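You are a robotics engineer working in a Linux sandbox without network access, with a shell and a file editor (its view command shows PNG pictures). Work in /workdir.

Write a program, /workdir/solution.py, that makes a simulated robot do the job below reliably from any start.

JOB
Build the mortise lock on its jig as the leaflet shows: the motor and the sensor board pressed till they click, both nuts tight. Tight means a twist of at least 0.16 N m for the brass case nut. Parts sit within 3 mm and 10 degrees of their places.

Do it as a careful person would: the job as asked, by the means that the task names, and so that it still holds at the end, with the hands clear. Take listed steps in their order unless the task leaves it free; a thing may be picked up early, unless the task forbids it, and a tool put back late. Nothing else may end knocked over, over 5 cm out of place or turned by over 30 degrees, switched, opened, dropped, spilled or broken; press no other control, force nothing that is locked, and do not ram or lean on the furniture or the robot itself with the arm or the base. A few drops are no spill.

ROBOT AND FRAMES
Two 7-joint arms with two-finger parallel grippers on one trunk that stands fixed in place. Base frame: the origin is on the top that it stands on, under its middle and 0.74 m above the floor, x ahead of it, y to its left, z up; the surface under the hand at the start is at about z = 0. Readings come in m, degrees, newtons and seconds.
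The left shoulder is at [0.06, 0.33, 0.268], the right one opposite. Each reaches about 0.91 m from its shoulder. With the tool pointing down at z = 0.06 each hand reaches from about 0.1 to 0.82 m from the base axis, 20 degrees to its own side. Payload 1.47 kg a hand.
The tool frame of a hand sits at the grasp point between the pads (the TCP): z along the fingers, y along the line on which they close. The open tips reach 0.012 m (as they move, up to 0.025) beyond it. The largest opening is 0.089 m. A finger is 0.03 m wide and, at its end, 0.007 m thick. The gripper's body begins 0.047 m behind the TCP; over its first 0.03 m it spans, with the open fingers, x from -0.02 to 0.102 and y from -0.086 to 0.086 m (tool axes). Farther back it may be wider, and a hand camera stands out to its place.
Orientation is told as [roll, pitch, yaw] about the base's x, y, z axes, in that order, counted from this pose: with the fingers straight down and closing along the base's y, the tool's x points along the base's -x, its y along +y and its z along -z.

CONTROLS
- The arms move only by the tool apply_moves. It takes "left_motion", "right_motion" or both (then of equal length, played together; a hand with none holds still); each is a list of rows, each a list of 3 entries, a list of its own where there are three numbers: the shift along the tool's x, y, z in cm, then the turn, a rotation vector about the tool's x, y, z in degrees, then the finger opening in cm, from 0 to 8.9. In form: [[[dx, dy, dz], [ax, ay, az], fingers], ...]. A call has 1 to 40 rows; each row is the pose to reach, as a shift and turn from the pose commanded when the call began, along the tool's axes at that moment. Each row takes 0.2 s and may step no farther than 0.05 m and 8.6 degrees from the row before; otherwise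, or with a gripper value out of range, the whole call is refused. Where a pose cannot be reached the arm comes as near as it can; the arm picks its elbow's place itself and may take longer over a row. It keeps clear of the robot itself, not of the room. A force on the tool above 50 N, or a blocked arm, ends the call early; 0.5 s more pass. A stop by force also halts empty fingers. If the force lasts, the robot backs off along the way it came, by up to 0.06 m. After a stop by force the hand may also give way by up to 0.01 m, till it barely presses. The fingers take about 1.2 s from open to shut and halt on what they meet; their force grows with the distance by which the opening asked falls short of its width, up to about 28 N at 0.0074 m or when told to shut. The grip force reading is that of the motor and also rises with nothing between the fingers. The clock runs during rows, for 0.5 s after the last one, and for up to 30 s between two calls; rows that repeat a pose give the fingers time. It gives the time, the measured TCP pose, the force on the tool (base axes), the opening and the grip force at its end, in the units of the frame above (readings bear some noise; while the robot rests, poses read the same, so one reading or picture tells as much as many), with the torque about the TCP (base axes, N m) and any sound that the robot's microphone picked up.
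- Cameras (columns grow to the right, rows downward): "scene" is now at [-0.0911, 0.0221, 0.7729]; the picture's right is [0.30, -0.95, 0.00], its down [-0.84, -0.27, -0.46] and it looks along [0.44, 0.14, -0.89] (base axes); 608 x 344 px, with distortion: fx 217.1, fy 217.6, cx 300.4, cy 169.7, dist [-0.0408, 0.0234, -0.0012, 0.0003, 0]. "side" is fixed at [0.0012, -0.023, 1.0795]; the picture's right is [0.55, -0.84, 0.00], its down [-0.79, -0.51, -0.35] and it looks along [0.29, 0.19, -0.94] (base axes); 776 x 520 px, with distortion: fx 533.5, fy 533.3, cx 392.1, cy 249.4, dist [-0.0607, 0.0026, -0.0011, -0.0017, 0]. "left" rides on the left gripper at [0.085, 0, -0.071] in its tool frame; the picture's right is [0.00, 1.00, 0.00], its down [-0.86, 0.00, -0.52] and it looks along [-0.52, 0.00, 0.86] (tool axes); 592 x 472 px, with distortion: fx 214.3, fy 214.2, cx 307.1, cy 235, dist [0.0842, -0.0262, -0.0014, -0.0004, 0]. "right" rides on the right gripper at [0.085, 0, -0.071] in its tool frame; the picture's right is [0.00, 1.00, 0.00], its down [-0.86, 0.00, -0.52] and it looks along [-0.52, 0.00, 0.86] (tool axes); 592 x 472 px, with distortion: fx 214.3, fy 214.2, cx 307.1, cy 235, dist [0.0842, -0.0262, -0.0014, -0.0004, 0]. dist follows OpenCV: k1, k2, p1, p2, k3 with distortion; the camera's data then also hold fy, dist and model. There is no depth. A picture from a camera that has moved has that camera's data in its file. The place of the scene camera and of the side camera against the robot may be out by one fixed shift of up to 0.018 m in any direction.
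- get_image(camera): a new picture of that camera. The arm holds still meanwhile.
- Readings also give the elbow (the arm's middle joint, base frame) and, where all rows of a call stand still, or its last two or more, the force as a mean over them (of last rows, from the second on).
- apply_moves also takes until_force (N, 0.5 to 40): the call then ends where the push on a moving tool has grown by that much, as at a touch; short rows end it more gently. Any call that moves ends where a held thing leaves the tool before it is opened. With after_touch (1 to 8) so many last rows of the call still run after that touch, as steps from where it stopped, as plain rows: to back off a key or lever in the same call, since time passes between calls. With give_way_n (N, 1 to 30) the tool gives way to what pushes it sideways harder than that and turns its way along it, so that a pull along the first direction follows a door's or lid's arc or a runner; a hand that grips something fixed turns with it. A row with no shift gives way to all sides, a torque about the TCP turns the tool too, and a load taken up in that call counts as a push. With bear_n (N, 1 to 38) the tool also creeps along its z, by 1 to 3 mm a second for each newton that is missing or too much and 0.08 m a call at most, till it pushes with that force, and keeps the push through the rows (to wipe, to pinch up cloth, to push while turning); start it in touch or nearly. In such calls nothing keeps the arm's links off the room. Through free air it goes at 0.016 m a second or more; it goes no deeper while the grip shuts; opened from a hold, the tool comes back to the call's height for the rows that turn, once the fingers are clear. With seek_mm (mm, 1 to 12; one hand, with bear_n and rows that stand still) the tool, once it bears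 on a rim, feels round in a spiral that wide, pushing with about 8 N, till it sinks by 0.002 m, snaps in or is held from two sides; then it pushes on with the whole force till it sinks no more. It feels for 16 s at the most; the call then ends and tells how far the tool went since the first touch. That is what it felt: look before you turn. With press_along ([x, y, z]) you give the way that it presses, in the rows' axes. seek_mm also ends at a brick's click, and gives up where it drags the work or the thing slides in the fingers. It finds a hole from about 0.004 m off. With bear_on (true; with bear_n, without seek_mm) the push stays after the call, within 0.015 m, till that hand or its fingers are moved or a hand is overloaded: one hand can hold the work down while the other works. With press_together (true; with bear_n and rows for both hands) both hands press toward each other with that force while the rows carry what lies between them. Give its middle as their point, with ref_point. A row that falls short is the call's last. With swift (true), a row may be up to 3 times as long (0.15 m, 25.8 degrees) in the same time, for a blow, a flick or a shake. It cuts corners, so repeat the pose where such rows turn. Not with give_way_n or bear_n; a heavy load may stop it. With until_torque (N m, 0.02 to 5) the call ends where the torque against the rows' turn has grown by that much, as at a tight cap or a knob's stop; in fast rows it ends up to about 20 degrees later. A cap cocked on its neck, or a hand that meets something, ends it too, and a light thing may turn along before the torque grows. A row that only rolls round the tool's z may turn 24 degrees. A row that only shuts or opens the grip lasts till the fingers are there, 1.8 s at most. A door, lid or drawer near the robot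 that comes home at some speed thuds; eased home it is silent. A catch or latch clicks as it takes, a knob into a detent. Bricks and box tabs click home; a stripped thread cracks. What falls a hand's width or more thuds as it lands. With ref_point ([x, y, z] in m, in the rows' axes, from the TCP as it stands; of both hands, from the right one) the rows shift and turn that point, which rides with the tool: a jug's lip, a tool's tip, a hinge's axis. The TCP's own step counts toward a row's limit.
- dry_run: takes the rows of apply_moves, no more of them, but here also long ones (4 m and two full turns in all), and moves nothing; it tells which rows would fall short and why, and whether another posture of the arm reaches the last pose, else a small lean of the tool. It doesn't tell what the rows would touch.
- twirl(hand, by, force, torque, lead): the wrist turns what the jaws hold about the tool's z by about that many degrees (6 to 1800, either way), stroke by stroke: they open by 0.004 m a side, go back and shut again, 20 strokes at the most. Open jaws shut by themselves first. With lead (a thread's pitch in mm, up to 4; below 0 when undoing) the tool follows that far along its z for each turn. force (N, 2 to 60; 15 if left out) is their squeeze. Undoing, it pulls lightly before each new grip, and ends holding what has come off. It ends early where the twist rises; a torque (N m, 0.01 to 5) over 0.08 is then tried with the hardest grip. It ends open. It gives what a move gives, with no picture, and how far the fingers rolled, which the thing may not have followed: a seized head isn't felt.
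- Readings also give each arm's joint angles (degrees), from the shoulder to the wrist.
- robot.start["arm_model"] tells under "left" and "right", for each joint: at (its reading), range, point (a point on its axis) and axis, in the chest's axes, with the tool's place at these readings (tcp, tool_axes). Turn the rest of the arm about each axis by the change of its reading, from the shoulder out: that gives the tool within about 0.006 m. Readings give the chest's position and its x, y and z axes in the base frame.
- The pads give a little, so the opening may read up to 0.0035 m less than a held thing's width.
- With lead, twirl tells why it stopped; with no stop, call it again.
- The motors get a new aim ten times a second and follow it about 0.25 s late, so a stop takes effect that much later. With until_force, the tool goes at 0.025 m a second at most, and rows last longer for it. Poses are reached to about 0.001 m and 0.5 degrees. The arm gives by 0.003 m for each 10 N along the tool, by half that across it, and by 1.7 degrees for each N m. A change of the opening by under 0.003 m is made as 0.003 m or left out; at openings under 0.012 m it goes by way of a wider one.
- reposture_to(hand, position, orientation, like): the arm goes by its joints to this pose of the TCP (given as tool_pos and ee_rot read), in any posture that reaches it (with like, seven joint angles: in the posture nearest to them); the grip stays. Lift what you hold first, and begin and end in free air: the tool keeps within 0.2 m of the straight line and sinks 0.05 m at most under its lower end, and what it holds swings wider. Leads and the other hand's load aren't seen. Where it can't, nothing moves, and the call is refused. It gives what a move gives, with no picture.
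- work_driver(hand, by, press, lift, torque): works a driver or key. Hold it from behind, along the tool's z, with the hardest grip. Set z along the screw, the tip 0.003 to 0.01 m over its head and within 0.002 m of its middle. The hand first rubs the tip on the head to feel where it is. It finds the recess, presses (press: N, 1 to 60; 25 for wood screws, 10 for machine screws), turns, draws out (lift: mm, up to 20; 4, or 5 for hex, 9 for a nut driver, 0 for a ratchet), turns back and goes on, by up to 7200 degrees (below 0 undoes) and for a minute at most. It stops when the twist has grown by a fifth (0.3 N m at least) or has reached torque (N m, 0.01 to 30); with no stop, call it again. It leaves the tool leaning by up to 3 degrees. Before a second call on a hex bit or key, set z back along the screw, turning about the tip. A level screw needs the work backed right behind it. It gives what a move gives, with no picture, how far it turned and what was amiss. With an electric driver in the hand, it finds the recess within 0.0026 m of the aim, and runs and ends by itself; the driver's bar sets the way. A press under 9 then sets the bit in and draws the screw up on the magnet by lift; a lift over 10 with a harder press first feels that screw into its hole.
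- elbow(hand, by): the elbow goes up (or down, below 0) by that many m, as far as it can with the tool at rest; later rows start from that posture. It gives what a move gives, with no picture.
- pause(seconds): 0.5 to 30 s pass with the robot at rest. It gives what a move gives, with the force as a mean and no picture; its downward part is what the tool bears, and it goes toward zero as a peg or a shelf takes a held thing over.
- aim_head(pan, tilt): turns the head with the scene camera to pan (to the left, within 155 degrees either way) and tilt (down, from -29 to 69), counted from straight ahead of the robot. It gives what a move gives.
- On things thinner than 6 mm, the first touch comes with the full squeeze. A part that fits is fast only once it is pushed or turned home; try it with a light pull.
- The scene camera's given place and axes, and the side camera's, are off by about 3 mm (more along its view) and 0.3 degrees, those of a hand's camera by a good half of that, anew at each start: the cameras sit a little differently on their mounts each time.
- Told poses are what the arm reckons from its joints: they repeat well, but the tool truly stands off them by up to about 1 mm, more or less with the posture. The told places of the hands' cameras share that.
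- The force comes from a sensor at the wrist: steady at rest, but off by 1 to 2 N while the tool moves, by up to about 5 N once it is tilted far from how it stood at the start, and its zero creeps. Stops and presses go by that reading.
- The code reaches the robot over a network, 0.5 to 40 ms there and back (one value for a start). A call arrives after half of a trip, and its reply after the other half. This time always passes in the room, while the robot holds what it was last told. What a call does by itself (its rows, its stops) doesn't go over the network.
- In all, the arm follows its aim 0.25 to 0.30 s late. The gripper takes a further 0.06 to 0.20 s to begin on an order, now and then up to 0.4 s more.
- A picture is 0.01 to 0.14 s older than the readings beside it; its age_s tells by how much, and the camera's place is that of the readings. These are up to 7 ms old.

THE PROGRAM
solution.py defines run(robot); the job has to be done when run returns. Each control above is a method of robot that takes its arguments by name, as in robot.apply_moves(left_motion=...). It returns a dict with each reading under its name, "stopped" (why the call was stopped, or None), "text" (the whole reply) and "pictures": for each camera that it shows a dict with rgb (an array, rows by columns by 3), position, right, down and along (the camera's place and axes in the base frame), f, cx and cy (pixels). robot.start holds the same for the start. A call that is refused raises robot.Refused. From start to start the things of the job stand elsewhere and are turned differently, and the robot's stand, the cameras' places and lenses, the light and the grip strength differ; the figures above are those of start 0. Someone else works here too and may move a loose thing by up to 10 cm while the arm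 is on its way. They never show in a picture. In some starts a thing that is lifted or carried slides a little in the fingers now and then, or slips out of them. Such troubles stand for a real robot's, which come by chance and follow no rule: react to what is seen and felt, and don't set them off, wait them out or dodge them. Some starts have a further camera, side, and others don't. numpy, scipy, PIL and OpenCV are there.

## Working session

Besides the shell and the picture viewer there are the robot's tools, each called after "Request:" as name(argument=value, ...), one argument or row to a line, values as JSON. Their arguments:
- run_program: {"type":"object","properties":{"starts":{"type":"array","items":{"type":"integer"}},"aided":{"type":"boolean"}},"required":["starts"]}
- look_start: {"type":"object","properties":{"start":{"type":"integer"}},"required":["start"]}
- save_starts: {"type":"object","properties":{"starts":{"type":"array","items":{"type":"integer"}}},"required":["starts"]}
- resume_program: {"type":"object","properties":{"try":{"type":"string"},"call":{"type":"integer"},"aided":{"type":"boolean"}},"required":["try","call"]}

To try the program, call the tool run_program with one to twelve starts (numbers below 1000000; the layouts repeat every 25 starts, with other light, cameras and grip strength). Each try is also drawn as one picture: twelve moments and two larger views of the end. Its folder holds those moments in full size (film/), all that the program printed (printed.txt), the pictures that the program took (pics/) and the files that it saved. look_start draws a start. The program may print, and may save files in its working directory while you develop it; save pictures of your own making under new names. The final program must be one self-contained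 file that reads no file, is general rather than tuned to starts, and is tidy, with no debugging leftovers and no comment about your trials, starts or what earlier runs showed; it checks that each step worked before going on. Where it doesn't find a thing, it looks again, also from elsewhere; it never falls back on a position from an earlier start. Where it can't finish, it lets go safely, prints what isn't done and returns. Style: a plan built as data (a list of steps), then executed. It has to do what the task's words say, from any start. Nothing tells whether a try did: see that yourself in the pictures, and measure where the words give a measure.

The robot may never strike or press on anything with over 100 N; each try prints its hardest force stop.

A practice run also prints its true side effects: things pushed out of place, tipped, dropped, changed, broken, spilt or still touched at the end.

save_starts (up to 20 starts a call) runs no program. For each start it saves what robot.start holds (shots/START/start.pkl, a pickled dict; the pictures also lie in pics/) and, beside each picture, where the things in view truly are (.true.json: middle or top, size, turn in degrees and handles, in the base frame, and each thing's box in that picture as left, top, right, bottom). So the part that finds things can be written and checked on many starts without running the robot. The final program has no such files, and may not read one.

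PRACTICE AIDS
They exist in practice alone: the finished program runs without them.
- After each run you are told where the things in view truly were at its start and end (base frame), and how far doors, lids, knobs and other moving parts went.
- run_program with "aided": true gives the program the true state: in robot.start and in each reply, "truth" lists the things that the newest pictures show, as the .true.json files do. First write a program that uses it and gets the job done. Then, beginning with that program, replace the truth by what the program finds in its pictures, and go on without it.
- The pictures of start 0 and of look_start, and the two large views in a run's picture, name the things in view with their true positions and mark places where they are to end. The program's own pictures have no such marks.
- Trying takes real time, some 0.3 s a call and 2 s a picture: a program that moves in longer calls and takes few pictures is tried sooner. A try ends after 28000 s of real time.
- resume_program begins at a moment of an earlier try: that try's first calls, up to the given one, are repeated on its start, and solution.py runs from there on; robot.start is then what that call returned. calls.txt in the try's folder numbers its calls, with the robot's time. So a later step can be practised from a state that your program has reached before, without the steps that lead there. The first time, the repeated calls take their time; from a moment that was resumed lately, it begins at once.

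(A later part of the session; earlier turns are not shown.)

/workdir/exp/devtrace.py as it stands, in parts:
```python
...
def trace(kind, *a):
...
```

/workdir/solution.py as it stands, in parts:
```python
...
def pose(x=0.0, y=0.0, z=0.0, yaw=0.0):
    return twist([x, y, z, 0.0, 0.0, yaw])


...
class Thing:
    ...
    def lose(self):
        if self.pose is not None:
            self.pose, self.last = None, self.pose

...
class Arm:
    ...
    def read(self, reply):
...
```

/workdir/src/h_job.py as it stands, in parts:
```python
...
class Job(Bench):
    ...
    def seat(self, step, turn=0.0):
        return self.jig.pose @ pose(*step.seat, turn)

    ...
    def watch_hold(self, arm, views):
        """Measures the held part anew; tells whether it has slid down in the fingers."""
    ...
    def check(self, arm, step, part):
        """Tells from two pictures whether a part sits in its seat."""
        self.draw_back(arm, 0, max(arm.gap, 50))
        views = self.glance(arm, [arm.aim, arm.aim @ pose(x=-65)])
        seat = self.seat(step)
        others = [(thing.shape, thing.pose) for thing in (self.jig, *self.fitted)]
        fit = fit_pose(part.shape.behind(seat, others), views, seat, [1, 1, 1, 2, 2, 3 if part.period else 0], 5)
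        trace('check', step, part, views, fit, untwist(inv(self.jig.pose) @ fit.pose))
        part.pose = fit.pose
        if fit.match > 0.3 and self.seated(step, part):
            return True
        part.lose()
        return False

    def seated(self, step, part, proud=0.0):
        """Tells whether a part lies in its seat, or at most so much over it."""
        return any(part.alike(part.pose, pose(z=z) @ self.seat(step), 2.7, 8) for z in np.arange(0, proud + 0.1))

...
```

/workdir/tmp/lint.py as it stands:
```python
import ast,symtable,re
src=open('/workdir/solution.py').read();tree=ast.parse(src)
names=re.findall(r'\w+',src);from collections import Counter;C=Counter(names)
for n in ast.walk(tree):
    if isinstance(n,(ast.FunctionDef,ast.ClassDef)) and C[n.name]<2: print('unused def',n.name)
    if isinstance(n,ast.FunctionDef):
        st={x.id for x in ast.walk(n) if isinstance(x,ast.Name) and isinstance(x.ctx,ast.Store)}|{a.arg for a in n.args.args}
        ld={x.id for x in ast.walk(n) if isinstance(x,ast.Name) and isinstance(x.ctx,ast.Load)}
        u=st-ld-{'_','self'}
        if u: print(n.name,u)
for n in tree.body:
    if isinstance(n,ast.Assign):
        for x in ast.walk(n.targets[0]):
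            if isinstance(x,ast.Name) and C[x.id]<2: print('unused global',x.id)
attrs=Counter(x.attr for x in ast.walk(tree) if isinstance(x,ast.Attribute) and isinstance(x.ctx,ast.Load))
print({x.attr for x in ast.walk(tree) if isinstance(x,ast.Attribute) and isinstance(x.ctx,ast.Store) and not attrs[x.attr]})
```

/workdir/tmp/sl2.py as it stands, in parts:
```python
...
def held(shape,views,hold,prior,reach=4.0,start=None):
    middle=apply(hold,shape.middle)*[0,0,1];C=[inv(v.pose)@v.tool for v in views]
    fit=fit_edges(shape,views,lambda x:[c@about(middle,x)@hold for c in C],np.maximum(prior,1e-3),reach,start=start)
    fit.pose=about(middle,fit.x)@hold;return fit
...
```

```bash
cd /workdir && sed -n 1250,1750p solution.py
```

```text
    return costs[best], shape.rests[best[0]], pose(z=min(drops[best], 4)) @ poses[best]


@dataclass
class Step:
    """One part and its seat in the jig's frame."""
    part: str
    seat: tuple
    grip: Grip
    drop: float = 0.0           # how far over its seat it is let go, where the fingers can't follow
    shy: float = None           # down to this height it keeps a little off the faceplate
    finish: str = 'place'       # place, press or screw
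    proud: float = 2.3          # how far over its seat it may come to rest before that


ROUND = (0, 3, -3, 6, -6)
HUB = Grip(13.8, (11,), ROUND, squares=False)
SLEEVE = Grip(12.9, (10, 13), ROUND, squares=False)
NUT = Grip(23.6, (12.5,), squares=False)
NUT_TORQUE = 0.24               # N m; half as much again as the job asks for
STROKE = 60.0                   # how far a part is raked at a time

PLAN = [
    Step('spring', (-70, -28.3, 0), Grip(10.8, (2.2,), (4, 6)), drop=3.6),
    Step('latch bolt', (-70, 17.2, 0), Grip(24, (6,), (14, 12)), shy=15),
    Step('dead bolt', (4, 4.05, 0), Grip(33.8, (6,), (27.5, 25)), shy=19.2),
    Step('follower', (*RING, 0), Grip(24.4, (7, 12.5), (3, 0, 6), (0, 15, -15), squares=False)),
    Step('brass tumbler', (4, -5, 4), Grip(21.6, (-1.2,), (-14.5, -12)), drop=1.6),
    Step('blue tumbler', (4, -5, 8), Grip(21.6, (-1.2,), (-14.5,)), drop=1.6),
    Step('copper tumbler', (4, -5, 12), Grip(25.9, (-1.2,), (-14,), centre=(-2.15, 0)), drop=1.6),
    Step('sensor board', (46, 40.5, 0), Grip(25.2, (7.8,), (-7.9,), centre=(0.3, 0)), shy=14, finish='press', proud=3),
    Step('motor', (79, -7.8, 0), Grip(20, (6.5,), (-12, -14, -10)), finish='press', proud=3),
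    Step('black gear', (*SMALL_PIN, 0), HUB, proud=5),
    Step('white gear', (*LARGE_PIN, 0), HUB, proud=5),
    Step('sleeve', (*POSTS[0], 0), SLEEVE, proud=5),
    Step('sleeve', (*POSTS[1], 0), SLEEVE, proud=5),
    Step('cover', (0, 0, 4.3), Grip(25.5, (20.3,), (0, 3, -3), centre=(4, -1)), shy=18),
    Step('nut', (*POSTS[0], 22.8), NUT, finish='screw', proud=8.5),
    Step('nut', (*POSTS[1], 22.8), NUT, finish='screw', proud=8.5),
    Step('bar', (*RING, 0), Grip(8, (48,)), proud=10),
]


def inventory():
    """All that is searched for."""
    on_tray = ('white', 'mat')
    return ([Thing('jig', levels=(-5,), foot=FLOOR), Thing('tray', 180, (6,)), Thing('cover'),
             Thing('large carton', 180, (4, 102), ground=(), tall=True),
             Thing('small carton', 180, (4, 81), ground=(), tall=True),
             Thing('leaflet', 360, (4,), tall=True)]
            + [Thing(f'{metal} tumbler', 360, (2,), 16, on_tray, 'pedestal') for metal in ('brass', 'blue', 'copper')]
            + [Thing('bar', 90, (42,), 8, on_tray, 'socket', roll=180), Thing('spring', 180, (6,), roll=7.5),
               Thing('latch bolt', 360, (6,)), Thing('dead bolt', 360, (6,)), Thing('follower', 360, (14,)),
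               Thing('sensor board'), Thing('motor'), Thing('black gear', 0), Thing('white gear', 0),
               Thing('sleeve', 0, roll=180), Thing('sleeve', 0, roll=180), Thing('nut', 0), Thing('nut', 0)])


# Where each hand looks over the table from: distance and bearing from its column, and yaw against the bearing.
STATIONS = {
    'right': ((330, 65, 180), (440, 55, 270), (440, 27, 270), (440, 2, 270), (400, 0, 180), (240, 10, 180),
              (250, 48, 180)),
    'left': ((250, 70, 180), (430, 55, 180), (440, 33, 90), (490, 14, 30), (410, -38, 90), (440, -15, 180),
             (440, 11, 180), (240, 35, 180), (230, -5, 180), (240, -45, 180)),
}
LOOKOUTS = (220.0, 205.0, 250.0)
PARKED = {'left': hand_pose(200, 620, 300, -115), 'right': hand_pose(330, -400, 250, 165)}


# ---------------------------------------------------------------- what is where, and how to get there

class Bench:
    """Both arms and all that is known about the table."""

    def __init__(self, robot):
        self.robot = robot
        self.arms = [Arm(robot, side) for side in ('right', 'left')]
        self.fixed = [Thing('column', pose=pose(*arm.base), tall=True) for arm in self.arms]
        self.fixed.append(Thing('pole', pose=pose(), tall=True))
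        self.things = inventory()
        self.jig, self.tray = self.things[:2]
        self.fitted = {}                # the parts in the lock, with their poses in the jig's frame
        self.table = None               # points within reach, each with the radius of bare mat around it
        self.edges = np.zeros((0, 3))   # the lines that bound the mat
        self.sweeps = 0
        self.working = None             # the arm that is over the table

    def known(self, *apart):
        return [t for t in self.fixed + self.things if t.pose is not None and t not in apart]

    def room(self, tools, opening, apart=None, arm=None):
        """The least gap between the things and a hand, with the arm's load, over some tool poses."""
        hand, held = hand_skin(opening), arm and arm.held
        if held:
            hand = np.r_[hand, level(apply(arm.hold, skin_of(held.shape)), 0)]
        points = np.concatenate([apply(T, hand[:, :3]) for T in tools])
        margins = np.tile(hand[:, 3], len(tools))
        gaps = [(points[:, 2] - margins).min() + 2]
        for tall, near in ((True, slice(None)), (False, points[:, 2] < 130)):
            some, needs = points[near], margins[near] + 2 * tall
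            low, high = some.min(0, initial=np.inf), some.max(0, initial=-np.inf)
            gaps += [(thing.clearance(some) - needs).min() for thing in self.known(apart, held)
                     if thing.tall == tall and thing.near(low, high)]
        return min(gaps)

    def lifted(self, arm, tool, rise=0.0, gap=6.0, openings=()):
        """The tool lifted by at least the rise, until it is as free as it gets, also at other openings."""
        goals, gaps = [aloft(tool, tool[2, 3] + rise + more) for more in range(0, 300, 8)], []
        for goal in goals:
            gaps.append(min(self.room([goal], opening, arm=arm) for opening in (arm.span, *openings)))
            if gaps[-1] > gap:
                return goal
        return goals[np.argmax(np.array(gaps) > max(gaps) - 2)]

    def draw_back(self, arm, rise, opening):
        """Takes an empty hand into free air and sets its fingers there."""
        tool = self.lifted(arm, arm.aim, rise, openings=((arm.span + opening) / 2, opening))
        if tool[2, 3] > arm.aim[2, 3] + 1:
            arm.go(tool, step=15)
        arm.set_gap(opening)

    def paths(self, arm, start, goal):
        """Free ways from one free pose to another: the lowest first, then those by way of open air."""
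        enough = min(8.0, self.room([start], arm.span, arm=arm) - 1, max(self.room([goal], arm.span, arm=arm) - 1, 0))
        bearing = (arm.polar(start[:3, 3])[1] + arm.polar(goal[:3, 3])[1]) / 2
        for detour, height in itertools.product((False, True), (0, 90, 110, 140, 180, 230, 300)):
            via = [hand_pose(*arm.at(330, bearing), max(height, 180), bearing + 180)] * detour
            first, last = ([pose(z=height - T[2, 3]) @ T] * int(height > T[2, 3] + 1) for T in (start, goal))
            stops = first + via + last + [goal]
            poses = [T for a, b in zip([start] + stops, stops) for T in arm.route(a, b, 16, 10)]
            if self.room(poses, arm.span, arm=arm) > enough:
                yield stops

    def travel(self, arm, goal):
        self.take_turn(arm)
        before = arm.wrist(arm.aim)
        stops = next((stops for stops in self.paths(arm, arm.aim, goal) if arm.reaches(stops)), None)
        if stops is None:
            raise NoWay(f'there is no free way for the {arm.side} hand')
        arm.go(*stops)
        if abs(arm.wrist(goal) - before) > 40:
            arm.lift_elbow()

    def take_turn(self, arm):
        """Parks the other arm, so that only one is over the table."""
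        if self.working not in (None, arm):
            self.unwind(self.working)
            self.travel(self.working, PARKED[self.working.side])
        self.working = arm

    def unwind(self, arm):
        """Takes an arm that is wound up into open air, and gives it its plain posture there."""
        if arm.wound_up:
            with contextlib.suppress(NoWay):
                self.travel(arm, arm.home)
            lifts = (aloft(arm.aim, height) for height in (320, 260, 200))
            if goal := next(([T] for T in lifts if self.room([T], arm.span) > 20 and arm.reaches([T])), None):
                arm.go(*goal)
                arm.reposture()

    def look(self, arm, tool=None):
        """A picture of the table from a pose, or from where the hand is."""
        if tool is not None:
            self.travel(arm, tool)
        view = arm.picture()
        view.free[(view.ground() @ self.edges[:, :2].T + self.edges[:, 2] > 10).any(2)] = 0
        for thing in self.known():
            if thing.tall:
                cover_up(view, view.free, thing.shape.solids, thing.pose, 2)
        return view

    def glance(self, arm, tools):
        """Pictures from some poses, or from free ones over them or nearer the jig, as far as the arm gets there."""
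        views = []
        for tool in tools:
            inward = np.array([300.0, 170.0]) - tool[:2, 3]
            shifts = (0,) if self.room([tool], arm.span, arm=arm) > 6 else (0, 40, 80)
            options = [self.lifted(arm, pose(*inward * shift / (norm(inward) + 1)) @ tool) for shift in shifts]
            with contextlib.suppress(NoWay):
                views.append(self.look(arm, min(options, key=lambda T: norm((T - tool)[:3, 3])
                                                + 500 * (self.room([T], arm.span, arm=arm) < 3))))
        return views

    def look_round(self, arm, point):
        """Close pictures of a point from three sides."""
        self.take_turn(arm)
        self.draw_back(arm, 0, WIDEST)
        distance, bearing = arm.polar(point)
        yaws = (270, 180, 90) if arm.wrist(arm.aim) > 180 else (90, 180, 270)
        spot = arm.at(np.clip(distance, 230, 680), bearing)
        return self.glance(arm, [hand_pose(*spot, 102, bearing + yaw) for yaw in yaws])

    def sweep(self):
        """Pictures of the whole table, each time from another height."""
        height, self.sweeps = LOOKOUTS[self.sweeps % len(LOOKOUTS)], self.sweeps + 1
        return [view for arm in sorted(self.arms, key=lambda arm: arm is not self.working)
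                for view in self.glance(arm, [hand_pose(*arm.at(distance, bearing), height, bearing + yaw)
                                              for distance, bearing, yaw in STATIONS[arm.side]])]

    def within_reach(self, points):
        reach = cdist(points, list(COLUMNS.values())).min(1)
        clear = np.min([thing.clearance(level(points, 1.0)) for thing in self.known() if thing.tall], 0) > 0
        return clear & (reach < 780) & (points[:, 0] > 0)

    def over_tray(self, points):
        return self.tray.clearance(level(points, 4.0)) < 10

    def find(self, thing, search):
        hints, allowed = [] if thing.pose is None else [thing.pose], None if thing.large else self.within_reach
        if thing.stand and thing.pose is None and self.tray.pose is not None:
            hints = [self.tray.pose @ pose(yaw=turn) @ pose(*SOCKET) for turn in (0, 180) if thing.name == 'bar']
            allowed = self.over_tray
        return search.find(thing, self.known(thing), hints, allowed)

    def find_all(self, things, search):
        """Finds upright things; where several fit at one place, the best fit takes it and the rest search again."""
        fits = {thing: self.find(thing, search) for thing in things}
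        while fits:
            thing = max(fits, key=lambda thing: fits[thing].worth)
            fit = fits.pop(thing)
            if fit.worth:
                thing.pose = fit.pose
                for other, rival in fits.items():
                    if rival.worth and thing.clearance(apply(rival.pose, [other.shape.middle]))[0] < 8:
                        fits[other] = self.find(other, search)

    def survey(self):
        """Looks over the whole table, calibrates both cameras on the jig and finds everything."""
        for arm in self.arms[::-1]:
            arm.go(pose(z=20) @ arm.aim)
        self.arms[1].go(PARKED['left'])
        views, large = [], [thing for thing in self.things if thing.large]
        for _ in LOOKOUTS:
            views += self.sweep()
            search = Search(views)
            for thing in large:
                self.find_all([thing], search)
            for arm in sorted(self.arms, key=lambda arm: arm is not self.working):
                if self.jig.pose is not None:
                    self.calibrate(arm)
            if all(arm.calibrated for arm in self.arms) and all(thing.pose is not None for thing in large):
                break
        if not all(arm.calibrated for arm in self.arms):
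            raise Setback('the jig is not to be seen')
        for view in views:
            view.pose = view.told @ view.arm.mount
        search = Search(views)
        for thing in large[1:]:
            self.find_all([thing], search)
        self.find_all([thing for thing in self.things if not thing.large], search)
        self.fixed += [Thing(t.stand, pose=pose(z=-t.foot) @ t.pose) for t in self.known() if t.stand]
        spots = Chart(views, 0).spots()
        self.edges = ConvexHull(spots[:, :2]).equations
        reach = cdist(spots[:, :2], list(COLUMNS.values())).min(1)
        free = np.min([t.clearance(level(spots[:, :2], 1.0)) for t in self.known() if t.tall], 0) > 20
        self.table = spots[free & (reach > 150) & (reach < 760) & (spots[:, 0] > 110)]

    def calibrate(self, arm):
        """Finds how the camera sits on the hand from pictures of the jig, if they show it well."""
        views = self.look_round(arm, self.jig.pose[:3, 3])
        cameras, fit = [inv(v.told) @ self.jig.pose for v in views], Fit()
        for reach in (10, 6, 3) if len(views) > 1 else ():
            fit = fit_edges(self.jig.shape, views, lambda x: [twist(x[6:]) @ C @ twist(x[:6]) for C in cameras],
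                            [3, 3, 0.01, 0.05, 0.05, 1, 2, 2, 2, 0.25, 0.25, 0.25], reach, start=fit.x)
        if fit.match > 0.35:
            arm.mount, arm.calibrated = inv(twist(fit.x[6:])), True
            self.jig.pose = self.jig.pose @ pose(*fit.x[:2], 0, fit.x[5])

    def see(self, part, views):
        """Measures an upright part in close pictures; tells whether it lies about as it was thought to."""
        before, found, guesses = part.pose, self.find(part, Search(views)), []
        if found.worth:
            turn = yaw_of(inv(before) @ found.pose)
            turn -= wrap(turn, part.period) if part.period else 0
            guesses = [found.pose @ pose(yaw=flip - turn) for flip in (0, 180)[:1 + ('tumbler' in part.name)]]
        prior = [2, 2, 0, 0, 0, 4 if part.period else 0]
        fit = max((fit_pose(part.shape, views, T, prior, 5) for T in guesses), key=lambda f: f.match, default=Fit())
        if fit.match < 0.3 or max(tint([view], part.shape, fit.pose) for view in views) < 0.3:
            part.lose()
            return False
        part.pose = pose(*fit.pose[:2, 3], part.foot, yaw_of(fit.pose))
        return part.alike(before, part.pose, 4, 13)

    def examine(self, part, place, hints):
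        """The best fit of a part in close pictures of a place; a trace far from their middle is followed."""
        fit, others = Fit(), self.known(part)
        for _ in range(2):
            arm = min(self.arms, key=lambda arm: arm.polar(place)[0] + 150 * (arm is not self.working))
            if not (views := self.look_round(arm, place)):
                break
            spots = np.r_[[place[:2]], self.table[norm(self.table[:, :2] - place[:2], axis=1) < 140, :2]]
            standing = Search(views).find(part, others).pose
            fit = Traces(views, part, others, [T for T in (*hints, standing) if T is not None]).locate(spots)
            if fit.worth < 0.15 or norm((apply(fit.pose, part.shape.middle) - place)[:2]) < 70:
                break
            place = apply(fit.pose, part.shape.middle)
        return fit

    def haunts(self, part):
        """Where a lost part may be, and what fit is good enough there: its last place, then the whole table."""
        if part.last is not None:
            yield apply(part.last, part.shape.middle), 0.22
        for place in Traces(self.sweep(), part, self.known(part)).places(self.table[:, :2], 5):
            yield place, 0.33

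    def hunt(self, part, seat):
        """Searches for a lost part, which may lie any way up or in its seat."""
        best = Fit()
        for place, enough in self.haunts(part):
            best = max(best, self.examine(part, place, (seat, part.last)), key=lambda fit: fit.worth)
            if best.worth > enough:
                break
        if best.worth < 0.2:
            raise Setback(f'the {part.name} is not to be seen')
        part.lay(best.pose)

    def see_jig(self, views):
        """Measures the jig in close pictures, with what is fitted or held as cover."""
        masks = [view.free.copy() for view in views]
        for view, mask in zip(views, masks):
            if view.arm.held:
                cover_up(view, mask, view.arm.held.shape.solids, view.tool @ view.arm.hold, 3)
        shape = self.jig.shape.behind(np.eye(4), [(part.shape, T) for part, T in self.fitted.items()])
        fit = fit_pose(shape, views, self.jig.pose, [2, 2, 0.1, 0.15, 0.15, 0.5], 6, masks)
        if fit.match < 0.3:
            raise Setback('the jig does not look as it should')
        self.jig.pose = pose(*fit.pose[:2, 3], FLOOR, yaw_of(fit.pose))
        for part, T in self.fitted.items():
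            part.pose = self.jig.pose @ T


# ---------------------------------------------------------------- carrying out the steps

@dataclass
class Way:
    """How a part is to be taken."""
    cost: float
    arm: Arm
    tool: np.ndarray            # the tool in the part's frame as it lies
    width: float
    opening: float
    squares: bool = False
    turn: float = 0.0           # the part's turn from how it lies to how it is seated, where it is symmetric
    stroke: np.ndarray = None   # the way that the hand then goes, where it only rakes the part


def tightness(gap):
    return np.inf if gap < 0.2 else 2.0 / min(gap, 5.0) - 0.4


class Job(Bench):
    """The steps of the plan, each tried anew until its part is found in its seat."""

    def __init__(self, robot):
        super().__init__(robot)
        self.troubles = (Setback, robot.Refused, ValueError)    # the last comes from a fit with nothing to go on
        self.step = self.part = None    # the step in hand and its part
        self.misses = []                # tool poses at which a grip has failed in this step
        self.slides = 0                 # how often its part has seemed to slide in the fingers
        self.tight = False              # whether its part has been screwed tight

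    def loose(self, name):
        return next(thing for thing in self.things if thing.name == name and thing not in self.fitted)

    def seat(self, step, turn=0.0):
        return self.jig.pose @ pose(*step.seat, turn)

    def straddle(self, part, tool, width):
        """The cost of bringing the open fingers down around a part, and the opening for it."""
        tools = [tool @ pose(z=-back) for back in ((2,) if tool[2, 2] < -0.99 else (2, 25, 60))]
        offsets = (untwist(inv(tool) @ miss) * [1, 1, 1, 0.5, 0.5, 0.5] for miss in self.misses)
        failed = sum(max(1 - norm(offset) / 20, 0) for offset in offsets)
        return min((tightness(self.room(tools, width + spare, part) - 0.5) + cost + 2 * failed, width + spare)
                   for spare, cost in ((10, 0), (5, 0.6)))

    def ways(self, step, part):
        """The ways in which the hand fits both around the part and into the lock."""
        grip, ways = step.grip, []
        for rank, tool in grip.tools() if tilt_of(part.pose) < 50 else ():
            rank += 0.3 * (apply(inv(tool), part.shape.centre)[0] < -3)
            takes, sets = [], []
            for turn in np.arange(0, 360, part.period or 15):
                there, here = pose(z=step.drop) @ self.seat(step, turn) @ tool, part.pose @ pose(yaw=turn) @ tool
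                sets.append((there, tightness(self.room([there], grip.width + 4, part)), turn))
                takes.append((here, *self.straddle(part, here, grip.width), turn))
            for arm in self.arms:
                best = [sorted((cost + arm.strain(T), *rest) for T, cost, *rest in options)[:2]
                        for options in (takes, sets)]
                for (cost, opening, turn), (more, seat_turn) in itertools.product(*best):
                    ways.append(Way(rank + cost + more, arm, pose(yaw=turn) @ tool, grip.width, opening,
                                    grip.squares, seat_turn - turn))
        return [way for way in ways if way.cost < np.inf]

    def rough_ways(self, part, phase):
        """Ways to take a part that only serve to move it or to set it upright."""
        options, ways = [], []
        for cost, tool, width in pinches(part, phase):
            strains = [(strain, arm) for arm in self.arms if (strain := arm.strain(part.pose @ tool)) < np.inf]
            if strains and self.room([part.pose @ tool @ pose(z=-2)], width + 5, part) > 0.7:
                cost += best_rest(part, tool, width)[0]
                options += [(cost + strain, arm, tool, width) for strain, arm in strains if cost < np.inf]
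        for cost, arm, tool, width in sorted(options, key=lambda option: option[0]):
            more, opening = self.straddle(part, part.pose @ tool, width)
            if more < np.inf:
                ways.append(Way(cost + more, arm, tool, width, opening))
            if len(ways) == 60:
                break
        return ways

    def rakes(self, arm, part):
        """Ways to set the end of the held bar behind a part, each with a stroke that draws it toward open mat."""
        points, others = apply(part.pose, part.shape.facets[0][::4]), self.known(part, arm.held)
        middle, bar = points.mean(0), apply(arm.hold, skin_of(arm.held.shape))
        end, random, ways = bar[bar[:, 2] > bar[:, 2].max() - 2].mean(0), np.random.default_rng(len(self.misses)), []
        snug = min(min(thing.clearance(points).min() for thing in others), 0) - 0.5
        for stroke in level(disc(0, 0, 1), 0.0):
            if min(thing.clearance(points + stroke * far).min() for thing in others for far in (15, 35, STROKE)) < snug:
                continue
            beyond = middle + 100 * stroke
            cramped = (norm(beyond - self.jig.pose[:3, 3]) / 10
                       - min(50, *(thing.clearance(beyond[None])[0] for thing in others if thing.tall))) / 10
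            for yaw, lean in zip(random.uniform(0, 360, 600), random.uniform(-42, 42, (600, 2))):
                tool = hand_pose(0, 0, 0, yaw, lean)
                tool[:3, 3] = *(middle - apply(tool, end))[:2], points[:, 2].min() + 2.5 - apply(tool, bar)[:, 2].min()
                while part.clearance(apply(tool, bar)).min() < 3.5:
                    tool[:3, 3] -= 1.5 * stroke
                if (strain := arm.strain(tool)) < np.inf and self.room([tool], arm.width, arm=arm) > 0.7:
                    tools = [raised(tool, 20), raised(tool, 40)]
                    tools += [pose(*stroke * far) @ tool for far in (0, 25, STROKE)]
                    askew = wrap(yaw - np.degrees(np.arctan2(stroke[1], stroke[0])), 90)
                    cost = (3 * tightness(self.room(tools, arm.width, part, arm) - 0.5) + cramped + strain
                            + 5 * abs(tool[:3, 2] @ stroke) + abs(askew) / 45)
                    ways.append(Way(cost, arm, inv(part.pose) @ tool, 0, 0, stroke=stroke))
        return [way for way in ways if way.cost < np.inf]

    def choose(self, part, ways, step=None):
        """The best of the ways that its arm can follow, or None."""
        for way in sorted(ways, key=lambda way: way.cost)[:60]:
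            self.take_turn(way.arm)
            here = part.pose @ way.tool
            stops = [aloft(here, 110), raised(here, 30), here, pose(z=30) @ here]
            if step:
                there = self.seat(step, way.turn) @ way.tool
                stops += [raised(there, 60), there]
            if way.arm.reaches(stops):
                return way
        return None

    def two_looks(self, arm, tool, rise):
        """Pictures from just before a pose and from straight over it, where the hand ends."""
        near = self.lifted(arm, tool, rise)
        options = (self.lifted(arm, near @ pose(x, y)) for x, y in ((-65, 0), (-20, 50), (-20, -50)))
        far = next((T for T in options if arm.strain(T) < np.inf and arm.reaches([near, T, near])), raised(near, 50))
        return [self.look(arm, far), self.look(arm, near)]

    @staticmethod
    def descend(arm, goal):
        """Feels its way down to a pose; tells how far over it the hand has stopped."""
        if not arm.feel(aloft(goal, arm.aim[2, 3]), raised(goal, 6), step=4):
            arm.feel(goal)
        return arm.tool[2, 3] - goal[2, 3]

    def grip(self, part, way):
        """Looks at a part closely and grips it; tells whether it lay as the way was planned for."""
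        arm, leeway = way.arm, 2.8 + 1.5 * len(self.misses)
        self.draw_back(arm, 0, way.opening)
        self.misses.append(part.pose @ way.tool)
        if not part.stands:
            self.travel(arm, self.lifted(arm, part.pose @ way.tool, 20))
        elif not (self.see(part, self.two_looks(arm, part.pose @ way.tool, 30))
                  and self.room([part.pose @ way.tool @ pose(z=-2)], way.opening, part) > 0):
            self.misses.pop()
            return False
        goal = part.pose @ way.tool
        if self.descend(arm, goal) > leeway:
            raise Setback(f'the fingers met something over the {part.name}')
        arm.set_gap(0)
        if not max(way.width - 4, SHUT) < arm.opening < way.width + 2:
            raise Setback(f'the {part.name} is not rightly between the fingers')
        # The pads centre the part, and square it if it has flat sides.
        slip = untwist(inv(goal) @ arm.tool)
        hold = inv(way.tool @ pose(slip[0], 0, slip[2], 0 if way.squares else slip[5]))
        arm.held, arm.hold, arm.width, arm.heard = part, hold, max(way.width, arm.opening), ''
        arm.hold = self.see_held(arm, [arm.picture()], [0.1, 0.1, 0, 0, 0, 1.5 if part.period else 0]).pose
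        return True

    def lift(self, arm):
        """Lifts what the hand has gripped, unless it is stuck."""
        rest, name = arm.aim, arm.held.name
        if arm.feel(pose(z=8) @ rest, step=4, force=12):
            self.let_go(arm)
            raise Setback(f'the {name} is stuck')
        self.misses.pop()
        arm.go(self.lifted(arm, pose(z=30) @ rest, gap=10), step=15)

    @staticmethod
    def see_held(arm, views, prior, reach=4.0, start=None):
        """Fits the held part's pose in the tool's frame; the prior is given in the tool's axes."""
        middle, cameras = apply(arm.hold, arm.held.shape.middle) * [0, 0, 1], [inv(v.pose) @ v.tool for v in views]
        fit = fit_edges(arm.held.shape, views, lambda x: [C @ about(middle, x) @ arm.hold for C in cameras],
                        np.maximum(prior, 1e-3), reach, start=start)
        fit.pose = about(middle, fit.x) @ arm.hold
```

Request:
run_program(
  starts=[75,84],
  aided=false,
)

```text
start 75: the program ran to its end; ended at 1078 s after 734 calls; force stops 0; side effects: none; picture: runs/035_start75/film.png
truly, at the start (base frame, m): brass latch bolt middle [0.507, 0.427, 0.009], turned -37.0 degrees; red bolt spring middle [0.443, 0.237, 0.006], turned -137.0 degrees; bronze follower middle [0.248, 0.515, 0.01], turned -23.0 degrees; steel dead bolt middle [0.369, 0.696, 0.009], turned 105.0 degrees; brass tumbler plate middle [0.402, 0.358, 0.018], turned -80.0 degrees; blue tumbler plate middle [0.393, 0.41, 0.018], turned -80.0 degrees; copper tumbler plate middle [0.384, 0.461, 0.018], turned -80.0 degrees; large white gear middle [0.228, -0.042, 0.008], turned -8.0 degrees; small black gear middle [0.427, -0.151, 0.008], turned 179.0 degrees; yellow spacer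 sleeve middle [0.384, 0.642, 0.01], turned 157.0 degrees; yellow spacer sleeve middle [0.249, 0.409, 0.01], turned -5.0 degrees; mortise case cover middle [0.427, 0.021, 0.014], turned -97.0 degrees; square handle bar middle [0.379, 0.586, 0.04], turned -80.0 degrees; brass case nut middle [0.475, -0.119, 0.009], turned 1.0 degrees; brass case nut middle [0.36, -0.202, 0.009], turned -80.0 degrees; worm drive motor middle [0.147, -0.217, 0.008], turned -175.0 degrees
truly, at the end (base frame, m): brass latch bolt middle [0.322, 0.24, 0.024], turned -90.0 degrees; red bolt spring middle [0.276, 0.241, 0.021], turned -91.0 degrees; bronze follower middle [0.303, 0.22, 0.025], turned -90.0 degrees; steel dead bolt middle [0.309, 0.166, 0.024], turned -90.0 degrees; brass tumbler plate middle [0.3, 0.168, 0.021], turned -91.0 degrees; blue tumbler plate middle [0.3, 0.168, 0.025], turned -91.0 degrees; copper tumbler plate middle [0.3, 0.168, 0.029], turned -90.0 degrees; large white gear middle [0.293, 0.124, 0.023], turned 40.0 degrees; small black gear middle [0.318, 0.108, 0.023], turned 135.0 degrees; yellow spacer sleeve middle [0.266, 0.141, 0.025], turned 112.0 degrees; yellow spacer sleeve middle [0.34, 0.206, 0.025], turned -34.0 degrees; mortise case cover middle [0.304, 0.17, 0.033], turned -90.0 degrees; square handle bar middle [0.303, 0.206, 0.047], turned 178.0 degrees; brass case nut middle [0.266, 0.141, 0.046], turned -58.0 degrees; brass case nut middle [0.339, 0.206, 0.046], turned -133.0 degrees; worm drive motor middle [0.297, 0.091, 0.023], turned -90.0 degrees

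start 84: the program ran to its end; ended at 1242 s after 805 calls; force stops 0; side effects: none; picture: runs/035_start84/film.png
truly, at the start (base frame, m): brass latch bolt middle [0.244, 0.619, 0.009], turned 88.0 degrees; red bolt spring middle [0.612, 0.433, 0.006], turned 12.0 degrees; bronze follower middle [0.267, 0.379, 0.01], turned 102.0 degrees; steel dead bolt middle [0.233, 0.498, 0.009], turned -3.0 degrees; brass tumbler plate middle [0.415, 0.352, 0.018], turned -90.0 degrees; blue tumbler plate middle [0.415, 0.404, 0.018], turned -90.0 degrees; copper tumbler plate middle [0.415, 0.456, 0.018], turned -90.0 degrees; large white gear middle [0.44, 0.112, 0.008], turned 2.0 degrees; small black gear middle [0.161, 0.01, 0.008], turned -149.0 degrees; yellow spacer sleeve middle [0.492, 0.48, 0.01], turned -17.0 degrees; yellow spacer sleeve middle [0.342, 0.451, 0.01], turned -105.0 degrees; mortise case cover middle [0.556, -0.147, 0.014], turned 3.0 degrees; square handle bar middle [0.433, 0.58, 0.04], turned -90.0 degrees; brass case nut middle [0.365, 0.014, 0.009], turned 163.0 degrees; brass case nut middle [0.142, 0.075, 0.009], turned 98.0 degrees; worm drive motor middle [0.276, 0.018, 0.008], turned -65.0 degrees
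truly, at the end (base frame, m): red bolt spring middle [0.276, 0.239, 0.021], turned 90.0 degrees; bronze follower middle [0.303, 0.219, 0.025], turned -91.0 degrees; steel dead bolt middle [0.309, 0.165, 0.024], turned -90.0 degrees; brass tumbler plate middle [0.299, 0.168, 0.021], turned -90.0 degrees; blue tumbler plate middle [0.3, 0.168, 0.025], turned -90.0 degrees; copper tumbler plate middle [0.299, 0.168, 0.029], turned -90.0 degrees; large white gear middle [0.293, 0.123, 0.023], turned 16.0 degrees; small black gear middle [0.318, 0.108, 0.023], turned -178.0 degrees; yellow spacer sleeve middle [0.34, 0.205, 0.025], turned -78.0 degrees; yellow spacer sleeve middle [0.266, 0.141, 0.025], turned -151.0 degrees; mortise case cover middle [0.304, 0.17, 0.033], turned -90.0 degrees; square handle bar middle [0.303, 0.206, 0.047], turned -91.0 degrees; brass case nut middle [0.339, 0.206, 0.046], turned 123.0 degrees; brass case nut middle [0.266, 0.141, 0.046], turned 30.0 degrees; worm drive motor middle [0.297, 0.091, 0.023], turned -90.0 degrees; bolt sensor board middle [0.344, 0.124, 0.023], turned -90.0 degrees
```

```bash
cd /workdir && ls runs/035_start75 && cat runs/035_start75/printed.txt | head; cat runs/035_start84/printed.txt | head; head -20 runs/035_start75/calls.txt; grep -c . runs/035_start75/calls.txt; grep -i "twirl" runs/035_start75/calls.txt
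```

```text
calls.txt
film
film.png
pics
printed.txt
solution.py
1 1.0 s apply_moves
2 2.0 s apply_moves
3 5.7 s apply_moves
4 5.8 s dry_run
5 9.5 s apply_moves
6 10.6 s elbow
7 10.6 s get_image
8 10.6 s dry_run
9 13.6 s apply_moves
10 14.4 s elbow
11 14.4 s get_image
12 14.5 s dry_run
13 16.4 s apply_moves
14 16.5 s get_image
15 16.5 s dry_run
16 18.3 s apply_moves
17 18.3 s get_image
18 18.4 s dry_run
19 21.5 s apply_moves
20 22.4 s elbow
734
643 747.4 s twirl
645 810.0 s twirl
647 847.2 s twirl
681 937.4 s twirl
683 1001.5 s twirl
685 1029.8 s twirl
```

View /workdir/runs/035_start75/film.png

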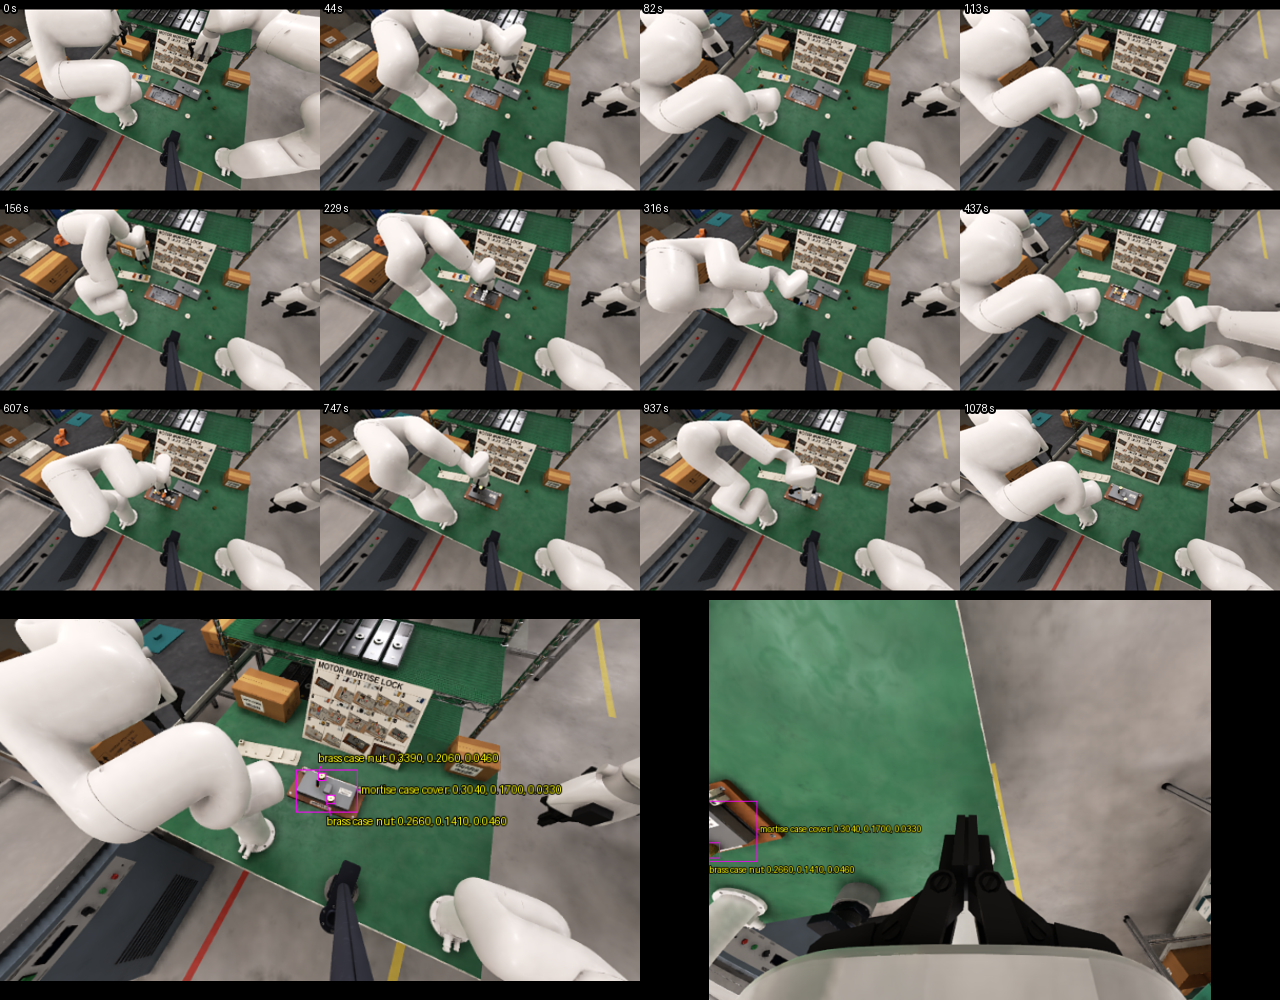

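```bash
cd /workdir && sed -n 436,475p src/h_job.py; grep -n "self.slides += 1" -B4 -A6 src/h_job.py
```

```text
        elif arm.gap == 0:
            arm.set_gap(arm.opening + 5)
        goals = self.lifted(arm, arm.aim, 30), self.lifted(arm, pose(z=20) @ arm.aim)
        arm.go(next((goal for goal in goals if arm.reaches([goal])), arm.aim), step=8)
        if arm.held:
            self.set_down(arm)

    def build(self, step):
        """Fits the step's part; after a setback it is looked for anew."""
        part = self.loose(step.part)
        self.step, self.part, self.misses, self.slides, self.tight, trouble = step, part, [], 0, False, None
        for _ in range(16):
            trace('step', self, step, _)
            try:
                if trouble:
                    self.recover()
                    part.lose()
                trouble = None
                if self.attempt(step, part):
                    self.fitted[part], part.pose = pose(*step.seat), self.seat(step)
                    return
            except self.troubles as setback:
                trace('note', 'SETBACK', setback)
                trouble = setback
        raise Setback(trouble or f'the {part.name} does not stay in its seat')

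    def withdraw(self):
        """Empties the working hand and parks it."""
        for _ in range(3):
            with contextlib.suppress(*self.troubles):
                self.recover()
                self.travel(self.working, PARKED[self.working.side])
                return


def run(robot):
    job, steps = Job(robot), list(PLAN)
    try:
        job.survey()
        while steps:
272-
273-        views = self.two_looks(arm, tool_for(0, 0, low), POST_TOP + 6 - low)
274-        self.see_jig(views)
275-        if self.watch_hold(arm, views):
276:            self.slides += 1
277-            tool = tool_for(0, 0, low)
278-            if (step.finish == 'screw' or norm(split(tool)[2]) > 15 or self.room([tool], arm.width + 4, arm.held) < 0.2
279-                    or not arm.reaches([pose(z=30) @ tool, tool])):
280-                raise Setback(f'the {arm.held.name} has slid too far in the fingers')
281-        top = max(self.height(arm), POST_TOP + 2)
282-        for dx, dy in ((0, 0), (0, -0.4), (0.8, 0), (-0.8, 0), (0, -1.0), (0, 0.8), (1.6, -0.3), (-1.6, -0.3)):
```

```bash
cd /workdir && python - <<'E'
p='src/h_job.py';s=open(p).read()
s=s.replace("""        for _ in range(16):
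            trace('step', self, step, _)
""","""        for attempt in range(1, 17):
            trace('step', self, step, attempt - 1)
""")
s=s.replace("""                    self.fitted[part], part.pose = pose(*step.seat), self.seat(step)
                    return
            except self.troubles as setback:
                trace('note', 'SETBACK', setback)
""","""                    self.fitted[part], part.pose = pose(*step.seat), self.seat(step)
                    print(f'The {part.name} is fitted, at attempt {attempt}.')
                    return
            except self.troubles as setback:
                print(f'Setback: {setback}.')
""")
s=s.replace("""        if self.watch_hold(arm, views):
            self.slides += 1
""","""        if self.watch_hold(arm, views):
            print(f'The {arm.held.name} has slid in the fingers.')
            self.slides += 1
""")
s=s.replace("""        if fit.match > 0.3 and self.seated(step, part):
            return True
        part.lose()
""","""        if fit.match > 0.3 and self.seated(step, part):
            return True
        print(f'The {part.name} is not seen in its seat.')
        part.lose()
""")
open(p,'w').write(s)
E
python build.py final && grep -n "print(" solution.py; python tmp/lint.py; python -c "import solution"; cp solution.py tmp/final_036.py
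```

```text
2049 lines
1847:            print(f'The {arm.held.name} has slid in the fingers.')
1917:        print(f'The {part.name} is not seen in its seat.')
2023:                    print(f'The {part.name} is fitted, at attempt {attempt}.')
2026:                print(f'Setback: {setback}.')
2047:        print(f'Stopped because {setback}. Not fitted: {", ".join(step.part for step in steps)}.')
_candidates {'row'}
set()
```

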